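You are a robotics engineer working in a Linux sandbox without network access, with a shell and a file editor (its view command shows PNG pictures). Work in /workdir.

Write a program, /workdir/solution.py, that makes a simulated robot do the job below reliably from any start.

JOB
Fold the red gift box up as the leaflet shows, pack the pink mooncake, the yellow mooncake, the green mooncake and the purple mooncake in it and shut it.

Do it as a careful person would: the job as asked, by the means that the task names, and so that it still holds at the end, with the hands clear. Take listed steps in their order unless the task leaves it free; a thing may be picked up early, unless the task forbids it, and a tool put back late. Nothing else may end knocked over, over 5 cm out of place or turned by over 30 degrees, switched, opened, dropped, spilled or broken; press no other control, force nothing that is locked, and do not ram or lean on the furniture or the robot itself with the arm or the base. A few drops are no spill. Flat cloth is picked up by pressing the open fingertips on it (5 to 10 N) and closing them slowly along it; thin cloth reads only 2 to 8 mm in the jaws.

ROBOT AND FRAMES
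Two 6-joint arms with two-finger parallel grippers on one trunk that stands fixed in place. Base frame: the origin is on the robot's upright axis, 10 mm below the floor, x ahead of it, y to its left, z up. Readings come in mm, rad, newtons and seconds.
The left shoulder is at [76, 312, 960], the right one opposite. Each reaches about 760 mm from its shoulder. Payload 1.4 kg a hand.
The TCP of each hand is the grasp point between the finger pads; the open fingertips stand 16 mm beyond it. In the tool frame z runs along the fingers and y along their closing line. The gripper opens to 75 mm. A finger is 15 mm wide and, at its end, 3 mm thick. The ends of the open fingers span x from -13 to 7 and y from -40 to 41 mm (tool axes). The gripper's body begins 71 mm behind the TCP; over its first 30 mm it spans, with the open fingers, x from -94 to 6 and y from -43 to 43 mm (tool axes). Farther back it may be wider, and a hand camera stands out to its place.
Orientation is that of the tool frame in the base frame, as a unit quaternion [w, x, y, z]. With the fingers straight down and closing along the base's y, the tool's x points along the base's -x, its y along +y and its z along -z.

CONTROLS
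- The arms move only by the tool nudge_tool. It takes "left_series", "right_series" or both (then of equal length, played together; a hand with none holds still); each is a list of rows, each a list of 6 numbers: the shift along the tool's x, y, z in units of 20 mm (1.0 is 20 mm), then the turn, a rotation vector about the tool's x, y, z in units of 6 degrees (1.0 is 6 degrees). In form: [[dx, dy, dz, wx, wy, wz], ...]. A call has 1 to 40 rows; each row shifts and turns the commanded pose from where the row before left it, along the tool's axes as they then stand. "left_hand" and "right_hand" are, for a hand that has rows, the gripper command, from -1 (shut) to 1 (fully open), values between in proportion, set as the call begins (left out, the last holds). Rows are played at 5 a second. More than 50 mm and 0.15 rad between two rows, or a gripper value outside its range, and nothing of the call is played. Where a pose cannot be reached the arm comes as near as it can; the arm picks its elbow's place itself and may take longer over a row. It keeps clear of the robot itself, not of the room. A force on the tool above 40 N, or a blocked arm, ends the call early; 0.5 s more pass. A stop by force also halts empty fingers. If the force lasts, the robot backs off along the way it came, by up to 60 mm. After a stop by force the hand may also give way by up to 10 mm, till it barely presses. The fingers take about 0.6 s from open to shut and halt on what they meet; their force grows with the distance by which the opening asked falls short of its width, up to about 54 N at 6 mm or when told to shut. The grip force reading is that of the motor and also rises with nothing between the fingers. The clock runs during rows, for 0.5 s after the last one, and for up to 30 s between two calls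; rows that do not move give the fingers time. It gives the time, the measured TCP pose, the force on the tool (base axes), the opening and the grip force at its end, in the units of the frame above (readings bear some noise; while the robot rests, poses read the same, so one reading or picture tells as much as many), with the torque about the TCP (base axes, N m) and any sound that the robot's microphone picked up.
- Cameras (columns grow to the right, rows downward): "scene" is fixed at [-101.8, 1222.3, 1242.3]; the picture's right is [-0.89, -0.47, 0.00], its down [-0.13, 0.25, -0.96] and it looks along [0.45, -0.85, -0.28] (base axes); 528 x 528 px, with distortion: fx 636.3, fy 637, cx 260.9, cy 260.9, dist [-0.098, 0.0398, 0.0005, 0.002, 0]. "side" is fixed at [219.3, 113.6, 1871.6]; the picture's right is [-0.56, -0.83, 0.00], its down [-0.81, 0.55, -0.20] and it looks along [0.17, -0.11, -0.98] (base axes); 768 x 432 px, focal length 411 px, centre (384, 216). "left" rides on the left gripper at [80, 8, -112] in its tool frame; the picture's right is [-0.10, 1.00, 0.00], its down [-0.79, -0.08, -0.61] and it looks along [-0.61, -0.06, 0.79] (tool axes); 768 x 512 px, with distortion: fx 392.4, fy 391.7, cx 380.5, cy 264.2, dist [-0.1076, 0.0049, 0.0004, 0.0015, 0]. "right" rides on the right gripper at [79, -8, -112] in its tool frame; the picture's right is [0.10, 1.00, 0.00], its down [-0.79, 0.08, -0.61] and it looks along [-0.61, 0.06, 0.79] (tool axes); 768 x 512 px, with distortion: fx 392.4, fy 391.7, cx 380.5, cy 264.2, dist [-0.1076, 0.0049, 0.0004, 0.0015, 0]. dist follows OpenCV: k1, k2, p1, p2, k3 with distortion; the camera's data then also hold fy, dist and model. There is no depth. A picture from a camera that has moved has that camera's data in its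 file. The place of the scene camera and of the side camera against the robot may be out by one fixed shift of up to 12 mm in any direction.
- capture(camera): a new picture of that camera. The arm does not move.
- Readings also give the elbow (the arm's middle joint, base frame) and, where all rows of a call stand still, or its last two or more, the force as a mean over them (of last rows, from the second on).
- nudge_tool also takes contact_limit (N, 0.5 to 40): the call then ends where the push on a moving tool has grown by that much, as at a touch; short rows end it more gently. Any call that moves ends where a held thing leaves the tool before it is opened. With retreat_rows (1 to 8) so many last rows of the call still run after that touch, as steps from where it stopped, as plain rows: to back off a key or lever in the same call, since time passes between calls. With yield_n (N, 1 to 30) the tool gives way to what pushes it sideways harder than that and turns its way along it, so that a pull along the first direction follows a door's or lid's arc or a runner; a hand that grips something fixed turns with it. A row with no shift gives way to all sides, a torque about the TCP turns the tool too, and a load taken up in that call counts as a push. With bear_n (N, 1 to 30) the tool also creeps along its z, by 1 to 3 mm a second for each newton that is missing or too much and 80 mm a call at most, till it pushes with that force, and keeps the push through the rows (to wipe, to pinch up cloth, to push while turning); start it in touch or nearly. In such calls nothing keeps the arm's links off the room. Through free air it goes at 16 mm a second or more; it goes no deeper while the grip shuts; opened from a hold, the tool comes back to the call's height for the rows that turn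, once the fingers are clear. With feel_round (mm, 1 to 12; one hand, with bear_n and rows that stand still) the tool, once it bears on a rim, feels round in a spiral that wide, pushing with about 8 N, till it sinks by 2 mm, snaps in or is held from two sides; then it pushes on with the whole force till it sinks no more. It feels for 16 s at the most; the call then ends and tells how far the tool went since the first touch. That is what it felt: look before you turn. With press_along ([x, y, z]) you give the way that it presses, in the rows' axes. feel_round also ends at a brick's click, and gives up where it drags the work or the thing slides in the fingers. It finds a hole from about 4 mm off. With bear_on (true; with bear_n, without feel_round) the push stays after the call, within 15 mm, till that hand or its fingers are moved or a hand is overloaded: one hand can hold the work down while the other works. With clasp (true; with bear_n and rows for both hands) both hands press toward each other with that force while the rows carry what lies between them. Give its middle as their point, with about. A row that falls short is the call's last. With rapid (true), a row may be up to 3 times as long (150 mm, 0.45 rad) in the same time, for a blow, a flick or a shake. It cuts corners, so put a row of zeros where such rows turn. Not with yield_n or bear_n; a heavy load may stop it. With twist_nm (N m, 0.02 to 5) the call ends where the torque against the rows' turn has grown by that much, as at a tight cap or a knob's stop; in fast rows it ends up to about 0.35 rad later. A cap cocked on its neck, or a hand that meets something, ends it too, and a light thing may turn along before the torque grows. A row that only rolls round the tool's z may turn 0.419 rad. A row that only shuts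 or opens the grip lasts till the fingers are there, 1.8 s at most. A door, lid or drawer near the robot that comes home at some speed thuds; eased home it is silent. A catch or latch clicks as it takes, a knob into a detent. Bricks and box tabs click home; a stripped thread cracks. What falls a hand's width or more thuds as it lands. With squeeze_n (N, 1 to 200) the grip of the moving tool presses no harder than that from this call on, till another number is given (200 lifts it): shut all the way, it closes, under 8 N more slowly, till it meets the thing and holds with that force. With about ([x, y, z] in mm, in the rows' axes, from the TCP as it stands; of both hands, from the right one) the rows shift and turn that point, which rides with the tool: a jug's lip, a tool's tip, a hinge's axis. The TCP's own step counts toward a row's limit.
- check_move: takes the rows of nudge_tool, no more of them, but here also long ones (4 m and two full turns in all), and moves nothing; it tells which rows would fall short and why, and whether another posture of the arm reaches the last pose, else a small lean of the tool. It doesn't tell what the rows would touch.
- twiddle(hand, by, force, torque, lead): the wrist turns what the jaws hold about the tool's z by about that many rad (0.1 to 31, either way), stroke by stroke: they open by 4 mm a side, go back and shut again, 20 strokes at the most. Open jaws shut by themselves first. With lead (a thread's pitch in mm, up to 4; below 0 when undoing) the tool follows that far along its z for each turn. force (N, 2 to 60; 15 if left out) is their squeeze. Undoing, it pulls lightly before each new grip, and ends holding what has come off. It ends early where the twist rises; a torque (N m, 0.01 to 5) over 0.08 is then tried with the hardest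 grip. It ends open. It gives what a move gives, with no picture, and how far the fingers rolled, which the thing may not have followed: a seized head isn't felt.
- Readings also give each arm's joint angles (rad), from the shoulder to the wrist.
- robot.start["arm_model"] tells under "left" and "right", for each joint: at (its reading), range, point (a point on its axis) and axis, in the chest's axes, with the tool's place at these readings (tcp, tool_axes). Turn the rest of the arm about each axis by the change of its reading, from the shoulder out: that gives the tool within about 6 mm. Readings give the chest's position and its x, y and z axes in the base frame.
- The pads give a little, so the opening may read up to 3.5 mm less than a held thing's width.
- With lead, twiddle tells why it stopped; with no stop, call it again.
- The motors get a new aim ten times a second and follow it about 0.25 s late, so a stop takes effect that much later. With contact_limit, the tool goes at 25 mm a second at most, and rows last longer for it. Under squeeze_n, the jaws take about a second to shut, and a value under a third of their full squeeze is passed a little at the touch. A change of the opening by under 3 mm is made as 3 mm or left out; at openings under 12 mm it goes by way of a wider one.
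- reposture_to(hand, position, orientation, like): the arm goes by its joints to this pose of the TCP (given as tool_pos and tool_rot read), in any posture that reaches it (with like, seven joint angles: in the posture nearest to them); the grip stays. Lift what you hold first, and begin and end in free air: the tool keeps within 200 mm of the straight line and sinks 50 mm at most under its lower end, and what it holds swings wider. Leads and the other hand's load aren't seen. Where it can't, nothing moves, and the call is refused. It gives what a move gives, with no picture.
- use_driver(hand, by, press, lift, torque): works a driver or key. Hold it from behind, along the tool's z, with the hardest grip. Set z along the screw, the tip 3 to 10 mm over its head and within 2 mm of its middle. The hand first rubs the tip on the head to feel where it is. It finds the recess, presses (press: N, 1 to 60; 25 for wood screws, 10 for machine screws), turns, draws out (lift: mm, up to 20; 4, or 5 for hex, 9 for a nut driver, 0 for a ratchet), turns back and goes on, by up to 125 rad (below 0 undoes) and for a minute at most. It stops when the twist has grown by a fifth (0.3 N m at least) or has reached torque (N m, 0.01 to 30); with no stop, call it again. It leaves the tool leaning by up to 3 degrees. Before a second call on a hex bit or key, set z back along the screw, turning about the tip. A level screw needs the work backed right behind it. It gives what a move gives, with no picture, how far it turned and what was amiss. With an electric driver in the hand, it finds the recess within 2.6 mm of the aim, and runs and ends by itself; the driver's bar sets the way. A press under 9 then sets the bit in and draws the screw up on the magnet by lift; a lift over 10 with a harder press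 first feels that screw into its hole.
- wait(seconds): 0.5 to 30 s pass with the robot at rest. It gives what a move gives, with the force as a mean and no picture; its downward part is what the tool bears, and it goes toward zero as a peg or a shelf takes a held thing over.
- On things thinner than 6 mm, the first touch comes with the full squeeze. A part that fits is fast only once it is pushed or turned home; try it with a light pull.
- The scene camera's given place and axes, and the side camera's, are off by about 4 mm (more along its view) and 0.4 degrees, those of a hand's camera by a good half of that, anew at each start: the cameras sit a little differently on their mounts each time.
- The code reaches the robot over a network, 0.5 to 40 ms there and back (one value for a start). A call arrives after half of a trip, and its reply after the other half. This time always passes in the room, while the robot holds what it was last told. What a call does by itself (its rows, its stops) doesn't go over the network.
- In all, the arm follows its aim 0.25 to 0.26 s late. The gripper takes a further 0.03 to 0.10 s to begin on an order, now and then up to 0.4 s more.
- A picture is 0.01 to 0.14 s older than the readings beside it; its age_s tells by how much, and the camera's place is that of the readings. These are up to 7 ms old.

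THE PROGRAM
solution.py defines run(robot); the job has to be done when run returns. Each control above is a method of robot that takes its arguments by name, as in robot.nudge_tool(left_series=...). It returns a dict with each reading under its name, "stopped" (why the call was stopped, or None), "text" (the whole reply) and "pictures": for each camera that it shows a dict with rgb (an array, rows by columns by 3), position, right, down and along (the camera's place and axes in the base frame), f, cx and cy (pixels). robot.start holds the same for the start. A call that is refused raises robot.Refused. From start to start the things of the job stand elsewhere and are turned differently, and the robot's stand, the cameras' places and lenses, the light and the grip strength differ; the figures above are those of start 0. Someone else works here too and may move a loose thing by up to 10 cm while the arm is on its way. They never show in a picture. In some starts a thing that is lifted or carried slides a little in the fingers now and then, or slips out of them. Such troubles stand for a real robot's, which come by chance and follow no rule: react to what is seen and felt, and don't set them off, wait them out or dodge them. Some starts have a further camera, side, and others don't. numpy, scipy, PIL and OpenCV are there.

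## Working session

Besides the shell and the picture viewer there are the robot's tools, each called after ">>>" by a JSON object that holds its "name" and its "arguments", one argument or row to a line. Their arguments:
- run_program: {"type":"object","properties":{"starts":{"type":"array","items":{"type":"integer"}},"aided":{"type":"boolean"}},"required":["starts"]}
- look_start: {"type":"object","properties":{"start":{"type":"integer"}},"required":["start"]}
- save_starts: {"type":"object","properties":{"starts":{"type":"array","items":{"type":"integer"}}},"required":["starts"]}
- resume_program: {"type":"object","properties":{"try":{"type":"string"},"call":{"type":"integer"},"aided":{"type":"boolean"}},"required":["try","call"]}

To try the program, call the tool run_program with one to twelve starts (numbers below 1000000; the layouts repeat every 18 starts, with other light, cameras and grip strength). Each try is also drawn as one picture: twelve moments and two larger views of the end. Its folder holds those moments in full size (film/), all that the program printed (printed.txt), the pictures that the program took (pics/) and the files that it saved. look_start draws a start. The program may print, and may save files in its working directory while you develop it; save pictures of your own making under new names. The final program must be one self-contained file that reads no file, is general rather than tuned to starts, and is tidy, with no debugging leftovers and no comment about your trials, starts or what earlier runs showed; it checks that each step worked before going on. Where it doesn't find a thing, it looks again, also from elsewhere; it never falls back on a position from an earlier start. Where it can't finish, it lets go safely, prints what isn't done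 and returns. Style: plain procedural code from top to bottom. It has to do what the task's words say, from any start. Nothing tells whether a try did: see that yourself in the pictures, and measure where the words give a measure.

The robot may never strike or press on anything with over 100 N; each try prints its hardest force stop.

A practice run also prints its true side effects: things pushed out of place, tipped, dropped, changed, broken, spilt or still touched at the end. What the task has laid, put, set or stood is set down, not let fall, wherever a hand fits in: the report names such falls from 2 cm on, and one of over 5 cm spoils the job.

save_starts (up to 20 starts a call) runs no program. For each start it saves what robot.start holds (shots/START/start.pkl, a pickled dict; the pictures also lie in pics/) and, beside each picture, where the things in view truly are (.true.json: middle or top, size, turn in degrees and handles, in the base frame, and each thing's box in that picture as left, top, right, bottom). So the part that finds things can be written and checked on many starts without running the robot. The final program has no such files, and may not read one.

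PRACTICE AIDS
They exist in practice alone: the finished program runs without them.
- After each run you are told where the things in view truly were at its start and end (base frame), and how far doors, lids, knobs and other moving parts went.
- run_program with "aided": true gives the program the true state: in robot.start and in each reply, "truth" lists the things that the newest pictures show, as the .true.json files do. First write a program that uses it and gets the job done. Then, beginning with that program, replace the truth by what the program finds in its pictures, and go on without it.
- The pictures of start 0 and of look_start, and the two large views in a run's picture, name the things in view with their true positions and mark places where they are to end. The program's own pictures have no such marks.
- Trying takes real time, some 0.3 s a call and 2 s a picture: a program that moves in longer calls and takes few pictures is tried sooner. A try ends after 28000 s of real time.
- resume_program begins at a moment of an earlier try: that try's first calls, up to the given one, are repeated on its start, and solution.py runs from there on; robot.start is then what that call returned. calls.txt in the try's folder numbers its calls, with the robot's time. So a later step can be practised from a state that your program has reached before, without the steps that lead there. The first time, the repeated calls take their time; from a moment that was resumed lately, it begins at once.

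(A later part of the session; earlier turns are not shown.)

```bash
cd /workdir && ls && wc -l src/*.py && cat src/a_core.py
```

```text
ba.py
cl.py
dry.py
exp
fitflat.py
fits013.pkl
kfit.py
kin.py
ld.py
lib0.py
lib1.py
m.py
mk.py
o
pics
runs
shots
sim.py
solution.py
src
start0
sur.py
t.py
t2.py
tips.py
util.py
v
  331 src/a_core.py
  176 src/b_see.py
  308 src/c_steps.py
  109 src/z_dev.py
  924 total
"""Fold the red gift box as its leaflet shows, pack the four mooncakes and shut it.

Lengths are in mm. The box frame has its origin on the table under the middle of the box's
floor, with u to the box's right and v toward its lid.
"""
import cv2
import numpy as np
from scipy.ndimage import map_coordinates
from scipy.optimize import least_squares
from scipy.spatial.transform import Rotation

HANDS = ("left", "right")
SIDE = {"left": -1, "right": 1}
OTHER = {"left": "right", "right": "left"}


class Unfinished(Exception):
    """A step that cannot be completed."""


# ---------------------------------------------------------------- rotations

DOWN = np.diag([-1.0, 1.0, -1.0])


def rot(vector):
    return cv2.Rodrigues(np.asarray(vector, float))[0]


def unrot(matrix):
    return Rotation.from_matrix(matrix).as_rotvec()


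def turn(axis, degrees):
    return rot(np.eye(3)["xyz".index(axis)] * np.radians(degrees))


def cos(degrees):
    return np.cos(np.radians(degrees))


def sin(degrees):
    return np.sin(np.radians(degrees))


def wrap(degrees, period=360):
    return (degrees + period / 2) % period - period / 2


# ---------------------------------------------------------------- the blank

CARD = 2.5


def cut_blank():
    """Each panel's parent, a point on its crease, the way it extends from there, and its outline."""
    def both(half):
        return half + [(-u, v) for u, v in half[::-1]]

    panels = {
        "floor": (None, None, None, both([(88.5, -64), (88.5, 64)])),
        "front wall": ("floor", (0, -64), (0, -1), both([(4, -113), (12.5, -122.7), (86, -122.7), (86, -64)])),
        "back wall": ("floor", (0, 64), (0, 1), both([(86, 64), (86, 122.7)])),
        "lid": ("back wall", (0, 122.7), (0, 1), both([(78, 122.7), (78, 246.3)])),
        "tuck flap": ("lid", (0, 246.3), (0, 1), both([(73, 246.3), (73, 280), (70, 290), (62, 297.5), (52, 300.3)])),
    }
    ear = [(85.2, 68.2), (141.5, 68.2), (145.7, 72.5), (145.7, 104.6), (120.7, 118.4), (85.2, 120.7)]
    wing = [(77.5, 125), (87, 127.3), (97, 134), (107, 144.6), (117, 159.7), (126.6, 178.4), (126.6, 224.3),
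            (77.5, 241.5)]
    for side, s in SIDE.items():
        for name, parent, outline in (
                ("outer wall", "floor", [(88.5, -66.3), (146.5, -66.3), (146.5, 66.3), (88.5, 66.3)]),
                ("wall top", side + " outer wall", [(146.5, -61.8), (153, -61.8), (153, 61.8), (146.5, 61.8)]),
                ("inner wall", side + " wall top", [(153, -61.6), (210.3, -58.7), (210.3, 58.7), (153, 61.6)]),
                ("front ear", "front wall", [(u, -v) for u, v in ear]),
                ("back ear", "back wall", ear),
                ("lid wing", "lid", wing)):
            panels[f"{side} {name}"] = (parent, (s * outline[0][0], 0), (s, 0), [(s * u, v) for u, v in outline])
    return panels


PANELS = cut_blank()
CREASES = list(PANELS)[1:]

# ---------------------------------------------------------------- what the pictures tell
# One vector holds the box's place (x, y, table height, heading in degrees), its creases' angles
# (degrees), each arm's errors (joint zeros, then its mount's shift and tilt, then its camera's
# tilt, in mrad and mm), each fixed camera's errors, and the leeway granted to the newest picture.

BOX = np.arange(4)
FOLD = {name: 4 + i for i, name in enumerate(CREASES)}
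ERRORS = {"left": np.arange(20, 35), "right": np.arange(35, 50), "scene": np.arange(50, 56), "side": np.arange(56, 62)}
LEEWAY = np.arange(62, 68)
ARM_DOUBT = [30, 30, 30, 60, 50, 60, 8, 5, 5, 10, 15, 5, 4, 4, 4]
CAMERA_DOUBT = [8, 8, 8, 7, 7, 7]
ARM_USUAL = [0, 0, 0, 0, 0, 0, 7, 0, 0, 0, -18, 0, 0, 0, 0]
belief = np.r_[np.zeros(20), ARM_USUAL * 2, np.zeros(18)]
covariance = np.diag(np.r_[30, 30, 20, 5, [0.01] * 16, ARM_DOUBT * 2, CAMERA_DOUBT * 2, [1] * 6] ** 2.0)


def doubt(indices, amount):
    """Allow for these figures having changed by about this much."""
    covariance[indices, indices] += np.square(amount)


def angle(crease):
    return belief[FOLD[crease]]


def panel_frames(state):
    """For each panel, the rotation and shift that take its flat outline into the base frame."""
    frames = {"floor": (turn("z", state[3]), state[:3] + [0, 0, CARD / 2])}
    for name in CREASES:
        parent, crease, way, _ = PANELS[name]
        rotation, shift = frames[parent]
        fold = rot(np.array([way[1], -way[0], 0]) * np.radians(state[FOLD[name]]))
        crease = np.array([*crease, 0])
        frames[name] = (rotation @ fold, shift + rotation @ (crease - fold @ crease))
    return frames


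# ---------------------------------------------------------------- the arms
# A pose is the place of the point between the fingers' ends, and the tool's axes.

TIP = 16
SINKING = 80  # mm a second at most
JOINT_LOW = np.array([-2.583, -1.535, 0.035, -1.535, 0.035, -2.059])
JOINT_HIGH = np.array([3.019, 2.059, 3.054, 1.535, 3.106, 2.059])
STIFFNESS = np.array([80, 80, 80, 10, 10, 10]) * 1000.0  # N mm per rad
FRICTION = np.array([6, 19, 14, 15, 15, 17]) / 1000      # rad that a joint trails its aim
SAG = np.array([0, -2, -2, 0, 0, 0]) / 1000              # rad
PLAY = np.array([4, 3, 0, 3.5, 4.5, 4]) / 1000           # rad that a link trails its motor
FLEX = np.array([0, 1.8, 0.5, 21, 16, 0]) / 1000         # rad per N m of the arm's own weight
arms = {hand: {} for hand in HANDS}
notes = {"clicks": 0}


def forward(hand, joints):
    """The nominal pose at these joint angles, and the torque of the arm's weight on each joint."""
    s = -SIDE[hand]
    points = np.array([[60, 0, 919], [80, 0, 960], [80, 0, 1224], [325, 0, 1284], [364.5, 0, 1210], [325, 0, 1175],
                       [281, 0, 1027.7]]) + [0, 300 * s, 0]
    axes = np.array([[0, 0, -s], [0, 1, 0], [0, 1, 0], [0, 1, 0], [s, 0, 0], [0, 0, s]], float)
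    tool = DOWN
    for i, change in enumerate(joints - np.array([0, 0, 1, 1, 1, 0]) * np.pi / 2):
        step = rot(axes[i] * change)
        points[i + 1:] = points[i] + (points[i + 1:] - points[i]) @ step.T
        axes[i + 1:] = axes[i + 1:] @ step.T
        tool = step @ tool
    centres = np.array([points[0], points[1:3].mean(0), points[2:4].mean(0), points[3], points[4],
                        points[6] + tool @ [-30, 0, -120]])
    borne = np.triu(np.ones((6, 6))) * [0, 11.8, 9.8, 4.4, 3.9, 7.8]
    moment = (borne @ centres - borne.sum(1)[:, None] * points[:6]) / 1000
    return points[6], tool, moment[:, 0] * axes[:, 1] - moment[:, 1] * axes[:, 0]


def inverse(hand, place, tool):
    """The nominal joint angles for a pose, and how far they are from a limit (below 0: out of reach)."""
    s = -SIDE[hand]
    wrist = place + tool @ [-44, 0, -182.3] - [60, 300 * s, 960]
    bearing = np.arctan2(wrist[1], wrist[0])
    local = rot([0, 0, -bearing]) @ tool @ DOWN
    pitch = np.arctan2(local[0, 2], local[2, 2])
    roll = -np.arcsin(np.clip(local[1, 2], -1, 1))
    spin = np.arctan2(local[1, 0], local[1, 1])
    out, up = np.hypot(wrist[0], wrist[1]) - 20 + 74 * np.sin(pitch), wrist[2] + 74 * np.cos(pitch)
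    span, upper, fore = np.hypot(out, up), 264, np.hypot(245, 60)
    bend = np.arccos(np.clip((span ** 2 - upper ** 2 - fore ** 2) / (2 * upper * fore), -1, 1))
    shoulder = np.arctan2(out, up) - np.arctan2(fore * np.sin(bend), upper + fore * np.cos(bend))
    elbow = bend + np.arctan2(60, 245)
    joints = np.array([-s * bearing, shoulder, elbow, np.pi + pitch - shoulder - elbow, np.pi / 2 + s * roll, s * spin])
    return joints, min((joints - JOINT_LOW).min(), (JOINT_HIGH - joints).min(), (512 - span) / 100)


def true_pose(hand, joints, drift, state):
    """Where the hand really is when its joints read so, having last moved the way of drift."""
    error = state[ERRORS[hand]]
    place, tool, _ = forward(hand, joints + error[:6] / 1000 + FLEX * forward(hand, joints)[2] - PLAY * drift)
    mount, tilt = np.array([60, -300 * SIDE[hand], 920]), rot(error[9:12] / 1000)
    return mount + error[6:9] + tilt @ (place - mount), tilt @ tool


def joints_for(hand, place, tool, *_):
    """The joint readings that really bring the hand to a pose, and how far they are from a limit."""
    error = belief[ERRORS[hand]]
    mount, tilt = np.array([60, -300 * SIDE[hand], 920]), rot(error[9:12] / 1000)
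    joints, margin = inverse(hand, mount + tilt.T @ (place - mount - error[6:9]), tilt.T @ tool)
    stretched = margin < min((joints - JOINT_LOW).min(), (JOINT_HIGH - joints).min())
    joints = joints - error[:6] / 1000
    joints -= FLEX * forward(hand, joints)[2]
    return joints, min((joints - JOINT_LOW).min(), (JOINT_HIGH - joints).min(), margin if stretched else np.inf)


def take_readings(reply):
    notes["clicks"] += sum(line.count("click") for line in reply.get("text", "").splitlines() if line.startswith("heard"))
    for hand, arm in arms.items():
        tool = Rotation.from_quat(np.roll(reply[hand + "_tool_rot"], -1)).as_matrix()
        arm["read"] = (np.array(reply[hand + "_tool_pos"]) + TIP * tool[:, 2], tool)
        arm["joints"] = inverse(hand, *arm["read"])[0]
        arm["force"] = np.array(reply[hand + "_contact_force"])
        arm["torque"] = np.array(reply[hand + "_wrist_torque"])
        arm["gap"] = reply[hand + "_finger_gap"]


def where(hand):
    return true_pose(hand, arms[hand]["joints"], arms[hand]["drift"], belief)


def aim_of(hand):
    return true_pose(hand, arms[hand]["aim"], 0, belief)


def start_afresh(hand):
    """Take the pose that the hand has got to as the one it was told."""
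    arm = arms[hand]
    arm.update(told=arm["read"], aim=arm["joints"], drift=np.zeros(6), push=np.zeros(3))


def command_for(hand, place, tool, push, lead):
    """The pose to tell a soft arm so that it gets to this one and pushes with this force.

    lead is 1 to make up for the joints' friction, 0 to let it hold them where they are.
    """
    arm = arms[hand]
    joints = np.clip(joints_for(hand, place, tool)[0], JOINT_LOW, JOINT_HIGH)
    arm["drift"] = np.clip(arm["drift"] + 8 * lead * (joints - arm["aim"]) / FRICTION, -1, 1)
    arm["aim"], arm["push"] = joints, push
    told = joints + SAG + (lead * FRICTION + PLAY) * arm["drift"]
    if push.any():
        here = forward(hand, joints)[0]
        told += [(forward(hand, joints + step)[0] - here) @ push for step in np.eye(6) * 1e-4] / STIFFNESS * 1e4
    return forward(hand, np.clip(told, JOINT_LOW + 0.01, JOINT_HIGH - 0.01))[:2]


def blend(first, second, share):
    return first[0] + (second[0] - first[0]) * share, first[1] @ rot(unrot(first[1].T @ second[1]) * share)


def steps_between(first, second, length, swing):
    return int(max(np.linalg.norm(second[0] - first[0]) / length,
                   np.linalg.norm(unrot(first[1].T @ second[1])) / swing)) + 1


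def move(robot, ways, speed=150, rest=0.0, gap=None, lead=1, **options):
    """Move hands, in step, through their lists of a place, the tool's axes and the push (N) to give there."""
    poses = {hand: [(*aim_of(hand), arms[hand]["push"])] for hand in ways}
    for goals in zip(*ways.values()):
        legs = {hand: (poses[hand][-1], goal) for hand, goal in zip(ways, goals)}
        count = max(max(steps_between(old, new, speed / 5, 0.12), int(np.linalg.norm(new[2] - old[2]) / 10) + 1,
                        int((old[0][2] - new[0][2]) / (SINKING / 5)) + 1) for old, new in legs.values())
        for hand, (old, new) in legs.items():
            poses[hand] += [(*blend(old, new, share), old[2] + (new[2] - old[2]) * share)
                            for share in np.linspace(0, 1, count + 1)[1:]]
    for hand in ways:
        if min(joints_for(hand, *pose)[1] for pose in poses[hand][1:]) < -0.25:
            raise Unfinished(f"the {hand} hand cannot reach far enough")
    rows = {hand: [] for hand in ways}
    for goals in list(zip(*poses.values()))[1:]:
        legs = {hand: (arms[hand]["told"], command_for(hand, *goal, lead)) for hand, goal in zip(ways, goals)}
        parts = max(steps_between(*leg, 46, 0.145) for leg in legs.values())
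        for hand, leg in legs.items():
            for part in range(parts):
                (old, old_tool), (new, new_tool) = arms[hand]["told"], blend(*leg, (part + 1) / parts)
                shift = old_tool.T @ (new - TIP * new_tool[:, 2] - old + TIP * old_tool[:, 2])
                rows[hand].append(np.r_[shift / 20, np.degrees(unrot(old_tool.T @ new_tool)) / 6].tolist())
                arms[hand]["told"] = (new, new_tool)
    for hand in ways:
        rows[hand] += [[0.0] * 6] * round(rest * 5)
        if gap is not None:
            options[hand + "_hand"] = gap / 37.5 - 1
    for first in range(0, len(rows[hand]), 40):
        reply = robot.nudge_tool(**{hand + "_series": rows[hand][first:first + 40] for hand in ways}, **options)
        take_readings(reply)
        if reply["stopped"] or "out of reach" in reply["text"]:
            for hand in ways:
                start_afresh(hand)
            raise Unfinished(reply["stopped"] or "a hand could not get to where it was sent")
    return reply


def grip(robot, hand, gap, squeeze=200, seconds=0.8):
    """Open or shut a hand that stands still; give the reply."""
    reply = robot.nudge_tool(**{hand + "_series": [[0.0] * 6] * round(seconds * 5), hand + "_hand": gap / 37.5 - 1},
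                             squeeze_n=squeeze)
    take_readings(reply)
    if reply["stopped"]:
        start_afresh(hand)
    return reply


def sole(tool):
    """How far the lowest corner of the shut fingers' end lies below its middle."""
    return np.array([0, 0, 5.5 * abs(tool[2, 0]) + 3 * abs(tool[2, 1])])


def box_pose(hand, place, attitude=(0, 0, 0), push=(0, 0, 0), jaw=0):
    """A goal in the box frame, mirrored for the left hand so that u counts toward the hand's own side.

    The attitude is in degrees: from pointing down with the jaws closing along u, the hand spins (its
    camera outward), leans (its fingers inward) and rakes (its fingers toward the lid). The point
    placed lies jaw mm along the closing line, toward the outer finger.
    """
    (spin, lean, rake), s, heading = attitude, SIDE[hand], turn("z", belief[3])
    tool = heading @ turn("z", 90) @ turn("x", s * lean) @ turn("y", -rake) @ turn("z", s * spin) @ DOWN
    mirrored = heading * [s, 1, 1]
    return belief[:3] + mirrored @ place + s * jaw * tool[:, 1] + sole(tool), tool, mirrored @ push


def in_box(hand):
    """Where the fingers' end is, in the same mirrored box frame."""
    place, tool = where(hand)
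    return turn("z", -belief[3]) @ (place - sole(tool) - belief[:3]) * [SIDE[hand], 1, 1]


def go(robot, hands, *goals, **options):
    """Move one hand, or both alike, through goals given as for box_pose."""
    hands = [hands] if hands in HANDS else hands
    move(robot, {hand: [box_pose(hand, *goal) for goal in goals] for hand in hands}, **options)


def shifted(hand, pose, shift=(0, 0, 0), push=(0, 0, 0)):
    """A goal that lies this far from a pose, in the mirrored box frame."""
    mirrored = turn("z", belief[3]) * [SIDE[hand], 1, 1]
    return pose[0] + mirrored @ shift, pose[1], mirrored @ push


def hinged(pose, v, z, degrees, push=(0, 0, 0)):
    """A goal that is a pose swung, top toward the box's front, about a line along u."""
    heading = turn("z", belief[3])
    centre, swing = belief[:3] + heading @ [0, v, z], heading @ turn("x", degrees) @ heading.T
    return centre + swing @ (pose[0] - centre), swing @ pose[1], heading @ push
```

```bash
cd /workdir && cat src/c_steps.py
```

```text
# ---------------------------------------------------------------- getting ready

UP = np.array([0.0, 0.0, 1.0])
FREE = np.zeros(3)


def park(robot, hands, **options):
    move(robot, {hand: [(np.array([230, -430 * SIDE[hand], 960]), DOWN, FREE)] for hand in hands}, speed=220, **options)


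def reset_arm(robot, hand):
    """Bring a hand that is in free air to its parking place by its joints, so that its command is known again."""
    place = np.array([230, -430 * SIDE[hand], 960.0])
    take_readings(robot.reposture_to(hand=hand, position=(place + TIP * UP).tolist(), orientation=[0, 0, 1, 0]))
    start_afresh(hand)
    arms[hand]["told"] = (place, DOWN)


def calibrate(robot, hand):
    free = np.r_[BOX, 20:62]
    for view in (((150, -20, 170), (0, 10, 10)), ((60, 0, 150), (50, 10, 10)), ((60, 80, 110), (10, 15, 25)),
                 ((130, 40, 70), (-30, 45, 0)), ((170, 0, 60), (0, 5, 10)), ((40, -50, 80), (90, 25, 0)),
                 ((50, 0, 70), (80, 10, 20)), ((60, 0, 60), (0, 20, 15))):
        if joints_for(hand, *box_pose(hand, *view))[1] > 0.03:
            go(robot, hand, view, speed=220, rest=0.2, gap=0)
            shot = photograph(robot, hand)
            state, spread = fit([shot], free)
            if agreement(shot, state)[0] > 0.8:
                accept(free, state, spread)
    go(robot, hand, ((120, 0, 150), (0, 20, 15)), speed=220)
    park(robot, [hand])


def reach(hand, goals):
    return min(joints_for(hand, *box_pose(hand, *goal))[1] for goal in goals)


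def hold(robot, hand, u, v, attitude, push=(0, 0, -20), gap=0):
    go(robot, hand, ((u + 20, v - 30, 110), attitude), ((u, v - 15, 65), attitude), ((u, v, 15), attitude), gap=gap, speed=200, rest=0.2)
    go(robot, hand, ((u, v, 1), attitude), speed=35)
    move(robot, {hand: [shifted(hand, where(hand), push=push)]}, lead=0)


def let_go(robot, hand, shift=(20, 0, 100)):
    pose = where(hand)
    move(robot, {hand: [shifted(hand, pose, way) for way in (3 * UP, 12 * UP, shift)]})


def curl(robot, hand, edge, inward, length, attitude, roll, squeeze):
    """Bend up a flap that lies flat: one finger pins the card past its crease, the other lifts its edge.

    attitude(a) is the hand's attitude when it has rolled by a degrees over the pinning finger.
    """
    inward, gap = np.array([*inward, 0.0]), min(75, length + 19)
    middle, push = [*edge, 0] + (gap / 2 - 5.5) * inward, -(6 + 1.1 * squeeze) * UP
    along = shifted(hand, where(hand), push=inward)[2]
    go(robot, hand, (middle + 70 * UP, attitude(-2)), (middle + 14 * UP, attitude(-2)), gap=gap, rest=0.4)
    middle[:2] += (middle - in_box(hand))[:2] * 0.5
    go(robot, hand, (middle - UP, attitude(-2)), speed=30)
    middle = in_box(hand) * [1, 1, 0] + UP
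    go(robot, hand, (middle, attitude(-3.5), push))
    for level in np.arange(-2.6, 1.5, 0.7):
        go(robot, hand, (middle, attitude(level), push))
        if np.cross(along, UP) @ arms[hand]["torque"] > -0.1:
            break
    go(robot, hand, (middle, attitude(level), push), gap=0, squeeze_n=squeeze, rest=0.6)
    pin = middle + (gap / 2 + 4) * inward
    for a in np.linspace(3, roll, int(roll / 7) + 1):
        push = push + 0.5 * (np.interp(a, (8, 16), (3, 5)) + along @ arms[hand]["force"]) * inward
        goal = pin + (arms[hand]["gap"] / 2 + 4) * (sin(a + 2) * UP - cos(a + 2) * inward), attitude(a), push - a / 10 * UP
        if arms[hand]["gap"] < length - 4 or reach(hand, [goal]) < 0.02:
            break
        go(robot, hand, goal, rest=1.6 * (a == roll))
    move(robot, {hand: [(*aim_of(hand), -10 * UP)]}, gap=min(75, arms[hand]["gap"] + 6), squeeze_n=200)
    let_go(robot, hand, 50 * UP - 25 * inward)


def drag(robot, x, y, heading):
    """Slide the blank over the table under a fingertip of each hand."""
    swing, start = wrap(heading - belief[3]), belief[:3].copy()
    def way(hand, share, height=0.0, push=0.0):
        spot = lambda t: start + t * (np.r_[x, y, start[2]] - start) + turn("z", swing * (t - 0.5)) @ [0, -108 * SIDE[hand], 0]
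        ahead = spot(share + 0.01) - spot(share)
        tool = turn("x", 35 * SIDE[hand]) @ turn("z", 90 * SIDE[hand]) @ DOWN
        return spot(share) + sole(tool) + (CARD + height) * UP, tool, push * (0.45 * ahead / (np.linalg.norm(ahead) + 1e-6) - UP)
    move(robot, {hand: [way(hand, 0, 120), way(hand, 0, 14)] for hand in HANDS}, gap=0, rest=0.2)
    move(robot, {hand: [way(hand, 0, -2), (*way(hand, 0)[:2], -9 * UP)] for hand in HANDS}, speed=35)
    move(robot, {hand: [way(hand, share, 0, 9) for share in np.linspace(0, 1, 7)] for hand in HANDS}, speed=70)
    move(robot, {hand: [(*where(hand), -8 * UP), (*way(hand, 1, 4),), way(hand, 1, 120)] for hand in HANDS})


def on_panel(hand, panel, spot, angles, clear=0.0):
    """A spot just outside a panel, and the way that folds it, with creases at these angles (mirrored box frame)."""
    state = belief.copy()
    state[BOX] = 0
    state[[FOLD[name] for name in angles]] = list(angles.values())
    rotation, shift = panel_frames(state)[panel]
    mirror = np.array([SIDE[hand], 1, 1])
    return np.maximum((rotation @ (mirror * [*spot, -clear]) + shift) * mirror, (-999, -999, 0.5)), rotation[:, 2] * mirror


def front_wall(robot, hand):
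    name, attitude = "front wall", (90, 25, 20)
    for _ in range(3):
        refresh()
        if angle(name) < 14:
            curl(robot, hand, (45, -122.7), (0, 1), 58.7, lambda a: (90, 3, -a), *((12, 10) if angle(name) < 1 else (35, 15)))
    refresh()
    if angle(name) < 10: return
    def edge(a, force):
        return on_panel(hand, name, (55, -122.7), {name: a})[0] + [0, 0, -12], attitude, (0, force, 0)
    def face(a, force):
        place, normal = on_panel(hand, name, (55, -110), {name: a}, 4)
        return place, (90, 30, np.interp(a, (80, 140), (20, 5))), normal * force
    go(robot, hand, ((55, -135, 60), attitude), gap=0)
    hold(robot, OTHER[hand], 42, 15, (90, 40, 0), (0, -1, -24))
    start = max(angle(name), 14)
    go(robot, hand, (edge(start, 0)[0] + [0, -10, 12], attitude), rest=0.4)
    go(robot, hand, (edge(start, 0)[0] + [0, -8, 2], attitude), edge(start + 2, 2), edge(start + 4, 5), speed=35)
    go(robot, hand, *[edge(a, 5) for a in (30, 40, 55, 70)], *[face(a, 5.5) for a in (85, 100, 115, 130, 150)], speed=60, rest=4)
    go(robot, hand, *[face(a, 0) for a in (125, 100, 75, 60)], ((55, -105, 90), attitude), speed=100)
    let_go(robot, OTHER[hand], (100, 0, 120))


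def back_wall(robot, hand):
    refresh()
    rake = next((r for r in (15, 25, 35) if reach(hand, [((88, 195, 24), (0, -40, r)), ((93, 195, 0), (0, 0, r))]) > 0.08), 42)
    say('rake', rake)
    curl(robot, hand, (126.6, 195), (-1, 0), 49, lambda a: (0, -a, rake), 36, 12)
    refresh()
    wing, name = hand + " lid wing", "back wall"
    if angle(wing) < 15: return
    def fork(a, force):
        place, normal = on_panel(hand, "lid", (80, 190), {name: a}, 1)
        return np.maximum(place, (0, 0, 4)), (0.8 * a, 67, np.interp(a, (0, 50), (10, 0))), normal * force, 37.5
    def behind(a, force, u=35):
        place, normal = on_panel(hand, "lid", (u, 180), {name: a, "lid": 0}, 7)
        return place, (0, np.interp(a, (90, 160), (70, 35)), 0), normal * force
    go(robot, hand, ((160, 190, 50), (0, 67, 10), FREE, 37.5), gap=75)
    hold(robot, OTHER[hand], 45, -25, (90, 42, 10), (0, 0, -24))
    go(robot, hand, ((150, 190, 14), (0, 67, 10), FREE, 37.5), rest=.4)
    go(robot, hand, ((135, 190, 4), (0, 67, 10), FREE, 37.5), fork(0, 0), speed=35)
    snap(robot, 'scene', hand)
    go(robot, hand, *[fork(a, 3) for a in (5, 15, 30, 45, 60, 80, 100)], speed=80)
    snap(robot, 'scene', hand)
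    go(robot, hand, fork(75, 0), fork(50, 0))
    move(robot, {hand: [shifted(hand, aim_of(hand), (80, -15, 20))]})
    let_go(robot, OTHER[hand], (80, 0, 60))
    refresh()
    start = angle(name) - 6
    go(robot, hand, behind(start, 0, 150), gap=0)
    hold(robot, OTHER[hand], 135, -18, (25, 50, 0), (0, 0, -24))
    go(robot, hand, behind(start, 0, 55), *[behind(a, 2.5) for a in (60, 90, 115, 135, 150)], speed=100, rest=4)
    snap(robot, 'scene', hand)
    go(robot, hand, *[behind(a, 0) for a in (125, 95, 70)], behind(70, 0, 170))
    let_go(robot, OTHER[hand], (60, 0, 120))


def press_crease(robot, hand, face):
    """Press a wall that is bent far inward until its ears give a little, so that it springs back to upright."""
    go(robot, hand, face(140, 8), rest=0.2, speed=60)
    first = in_box(hand)[2]
    for force in np.arange(11, 25, 1.5):
        go(robot, hand, face(132 + force, force), rest=0.2)
        if in_box(hand)[2] < first - 6:
            break
    robot.wait(seconds=5)


def set_back(robot, hand):
    name = "back wall"
    def face(a, force, down=0, v=104, u=50):
        place, normal = on_panel(hand, name, (u, v), {name: a}, 5)
        return place, (0, np.interp(a, (100, 140), (68, 42)), 0), normal * force - down * UP
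    start = angle(name) - 10
    go(robot, hand, face(90, 0, 0, 180, 190), face(start, 0, 0, 180, 160), gap=0)
    hold(robot, OTHER[hand], 135, -18, (25, 50, 0), (0, 0, -24))
    go(robot, hand, face(start, 0, 0, 180), face(90, 1.5, 0, 180), face(112, 2, 0, 178), speed=100)
    go(robot, hand, face(114, 1.5, 3, 170), face(125, 2, 4, 130), face(135, 2, 5, 110), speed=60)
    press_crease(robot, hand, lambda a, force: face(a, 3, force - 2))
    go(robot, hand, face(138, 2, 3), face(115, 0, 0, 125), face(95, 0, 0, 150), face(75, 0, 0, 170), face(75, 0, 0, 180, 170), speed=100)
    let_go(robot, OTHER[hand], (60, 0, 120))


def set_front(robot, hand):
    name = "front wall"
    def face(a, force, down=0):
        place, normal = on_panel(hand, name, (50, -104), {name: a}, 4)
        return place, (90, 32, np.interp(a, (80, 140), (22, 10))), normal * force - down * UP
    away = (75, -115, 90), (90, 32, 22)
    go(robot, hand, away, gap=0)
    hold(robot, OTHER[hand], 45, 17, (90, 40, 0), (0, 0, -24), 20)
    go(robot, hand, face(angle(name) - 18, 0), rest=0.2)
    go(robot, hand, face(100, 1.5), face(120, 3), face(135, 5), speed=60)
    press_crease(robot, hand, face)
    go(robot, hand, face(138, 5), *[face(a, 0) for a in (120, 95, 65)], away, speed=100)
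    let_go(robot, OTHER[hand], (80, -10, 100))


def between(a, marks, values):
    """Interpolate between tuples."""
    return np.array([np.interp(a, marks, column) for column in zip(*values)])


def clasp(robot, hand, u=35):
    """Take the upright front wall between the jaws."""
    attitude = (90, 36, 0)
    v = on_panel(hand, "front wall", (u, -115), {})[0][1]
    go(robot, hand, ((u + 30, v - 10, 130), attitude), ((u, v, 70), attitude), gap=45, speed=200, rest=0.2)
    go(robot, hand, ((u, -65, 26), attitude), speed=70)
    go(robot, hand, ((u, -64, 26), attitude), gap=0, squeeze_n=25, rest=1.0)
    belief[FOLD["front wall"]] = 90


def unclasp(robot, hand):
    pose = where(hand)
    move(robot, {hand: [shifted(hand, pose, 2 * UP)]})
    move(robot, {hand: [shifted(hand, pose, 2 * UP)]}, gap=45, squeeze_n=200, rest=0.2)
    move(robot, {hand: [shifted(hand, pose, way) for way in (55 * UP, (60, -15, 100))]})


def carry(robot, hand, x, y, heading):
    """Slide the clasped box to a place."""
    place, tool = aim_of(hand)
    swing = turn("z", wrap(heading - belief[3]))
    move(robot, {hand: [([x, y, belief[2]] + swing @ (place - belief[:3]), swing @ tool, FREE)]}, speed=70, rest=0.2)
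    belief[[0, 1, 3]] = x, y, heading


def ear_goal(hand, end, a, force=0.0):
    name = f"{hand} {end} ear"
    place, normal = on_panel(hand, name, (126, 83 if end == "back" else -83), {name: a}, 6)
    return place, between(a, (55, 142), ((0, 59, 0), (-25, 52, 42) if end == 'back' else (-12, 53, 20))), normal * force


def bear_down(robot, hand, force=15):
    move(robot, {hand: [shifted(hand, where(hand), push=-force * UP)]}, lead=0)


def ear(robot, hand, end):
    start = ear_goal(hand, end, angle(f"{hand} {end} ear"))[0][1]
    start += (start - 64 * np.sign(start)) * 0.5 + 16 * np.sign(start)
    go(robot, hand, ((215, start, 80), (0, 60, 0)), gap=0)
    go(robot, hand, ((185, start, 32), (0, 60, 0)), ((122, start, 23), (0, 60, 0)), speed=100, rest=0.2)
    go(robot, hand, *[ear_goal(hand, end, a, 1.2) for a in (-10, 10, 30, 55, 80, 104, 125, 146)], speed=60, rest=3)
    go(robot, hand, *[ear_goal(hand, end, a) for a in (120, 90, 55)], speed=100)
    move(robot, {hand: [shifted(hand, aim_of(hand), (60, 0, 20))]})


def right_back_wall(robot, hand):
    def face(a, force, u=45):
        place, normal = on_panel(hand, "back wall", (u, 175), {"back wall": a}, 7)
        return place, (0, 66, 0), normal * force
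    start = angle("back wall") - 12
    go(robot, hand, ((200, 70, 150), (0, 60, 0)), face(start, 0, 160), face(start, 0), gap=0)
    go(robot, hand, face(88 + angle('lid') / 2, 0.5), speed=30, rest=1)
    go(robot, hand, face(80, 0), face(80, 0, 160), ((200, 70, 150), (0, 60, 0)), speed=100)


def outer_wall(robot, hand):
    name, other = hand + " outer wall", OTHER[hand]
    def fork(a, force):
        place, normal = on_panel(hand, name, (155, -22), {name: a}, 2)
        return np.maximum(place, (0, -99, 6)), between(a, (0, 90), ((0, 67, 0), (0, 55, 20))), normal * force, 37.5
    held = aim_of(other)
    go(robot, hand, ((235, -22, 60), (0, 67, 0), FREE, 37.5), gap=75)
    move(robot, {other: [shifted(other, held, 42 * UP)]}, speed=80)
    go(robot, hand, ((226, -22, 14), (0, 67, 0), FREE, 37.5), speed=60, rest=0.2)
    go(robot, hand, ((218, -22, 6), (0, 67, 0), FREE, 37.5), fork(0, 0), speed=50)
    move(robot, {other: [shifted(other, held)], hand: [box_pose(hand, *fork(6, 1))]}, speed=40)
    bear_down(robot, other)
    go(robot, hand, *[fork(a, 3) for a in (15, 30, 45, 60, 75, 90, 100)], speed=60, rest=2)
    snap(robot, 'scene', hand)
    go(robot, hand, fork(70, 0), fork(35, 0), *[((230, -22, z), (0, 60, 10), FREE, 37.5) for z in (40, 90)], speed=100)


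def inner_wall(robot, hand):
    other, clicks = OTHER[hand], notes["clicks"]
    def tip(u, z, lean, push=FREE):
        return (u, 5, z), (0, lean, 32), push, -27
    move(robot, {other: [hinged(where(other), -64, 0, -3, -15 * UP)]})
    go(robot, hand, tip(215, 110, 55), tip(205, 65, 55), gap=52)
    go(robot, hand, tip(160, 55, 55), tip(125, 80, 45, (-1, 0, .5)), tip(93, 90, 32, (-2, 0, 0)), speed=70)
    go(robot, hand, tip(76, 88, 22, (-3.5, 0, -1.5)), tip(60, 78, 14, (-2, 0, -3.5)), tip(54, 61, 8, (0, 0, -5)), speed=40)
    go(robot, hand, tip(54, 42, 5, (0, 0, -4)), tip(60, 26, 3, (0, 0, -3)), ((86, 5, 26), (0, 0, 32)), speed=40)
    for gap in (24, 14, 10.7):
        grip(robot, hand, gap)
    go(robot, hand, ((84.5, 20, 16), (0, 0, 45)), speed=40)
    move(robot, {other: [hinged(where(other), -64, 0, 5, -10 * UP)]}, rest=0.2)
    for force in (0, 7, 14, 19, 24, 29):
        go(robot, hand, ((84.5, 24 + 0.6 * force, 12 + 0.5 * force), (0, 0, 50 + 0.2 * force), -force * UP), speed=40, rest=0.2)
        if notes["clicks"] >= clicks + 2:
            break
    go(robot, hand, ((85, 20, 16), (0, 0, 50)))
    grip(robot, hand, 40)
    go(robot, hand, ((86, 0, 80), (0, 0, 35)), ((150, -20, 130), (0, 20, 20)))


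def lean_lid_back(robot, hand):
    def face(a, force):
        place, normal = on_panel(hand, "lid", (35, 215), {"lid": a}, -5)
        return place, (0, 35, 52), -normal * force
    start = angle("lid") + 14
    go(robot, hand, ((150, 0, 160), (0, 35, 40)), face(start, 0), gap=0)
    go(robot, hand, face(-15, 2), face(-45, 2), speed=70, rest=2)
    go(robot, hand, face(-20, 0), face(5, 0), ((150, 0, 160), (0, 35, 40)), speed=100)
```

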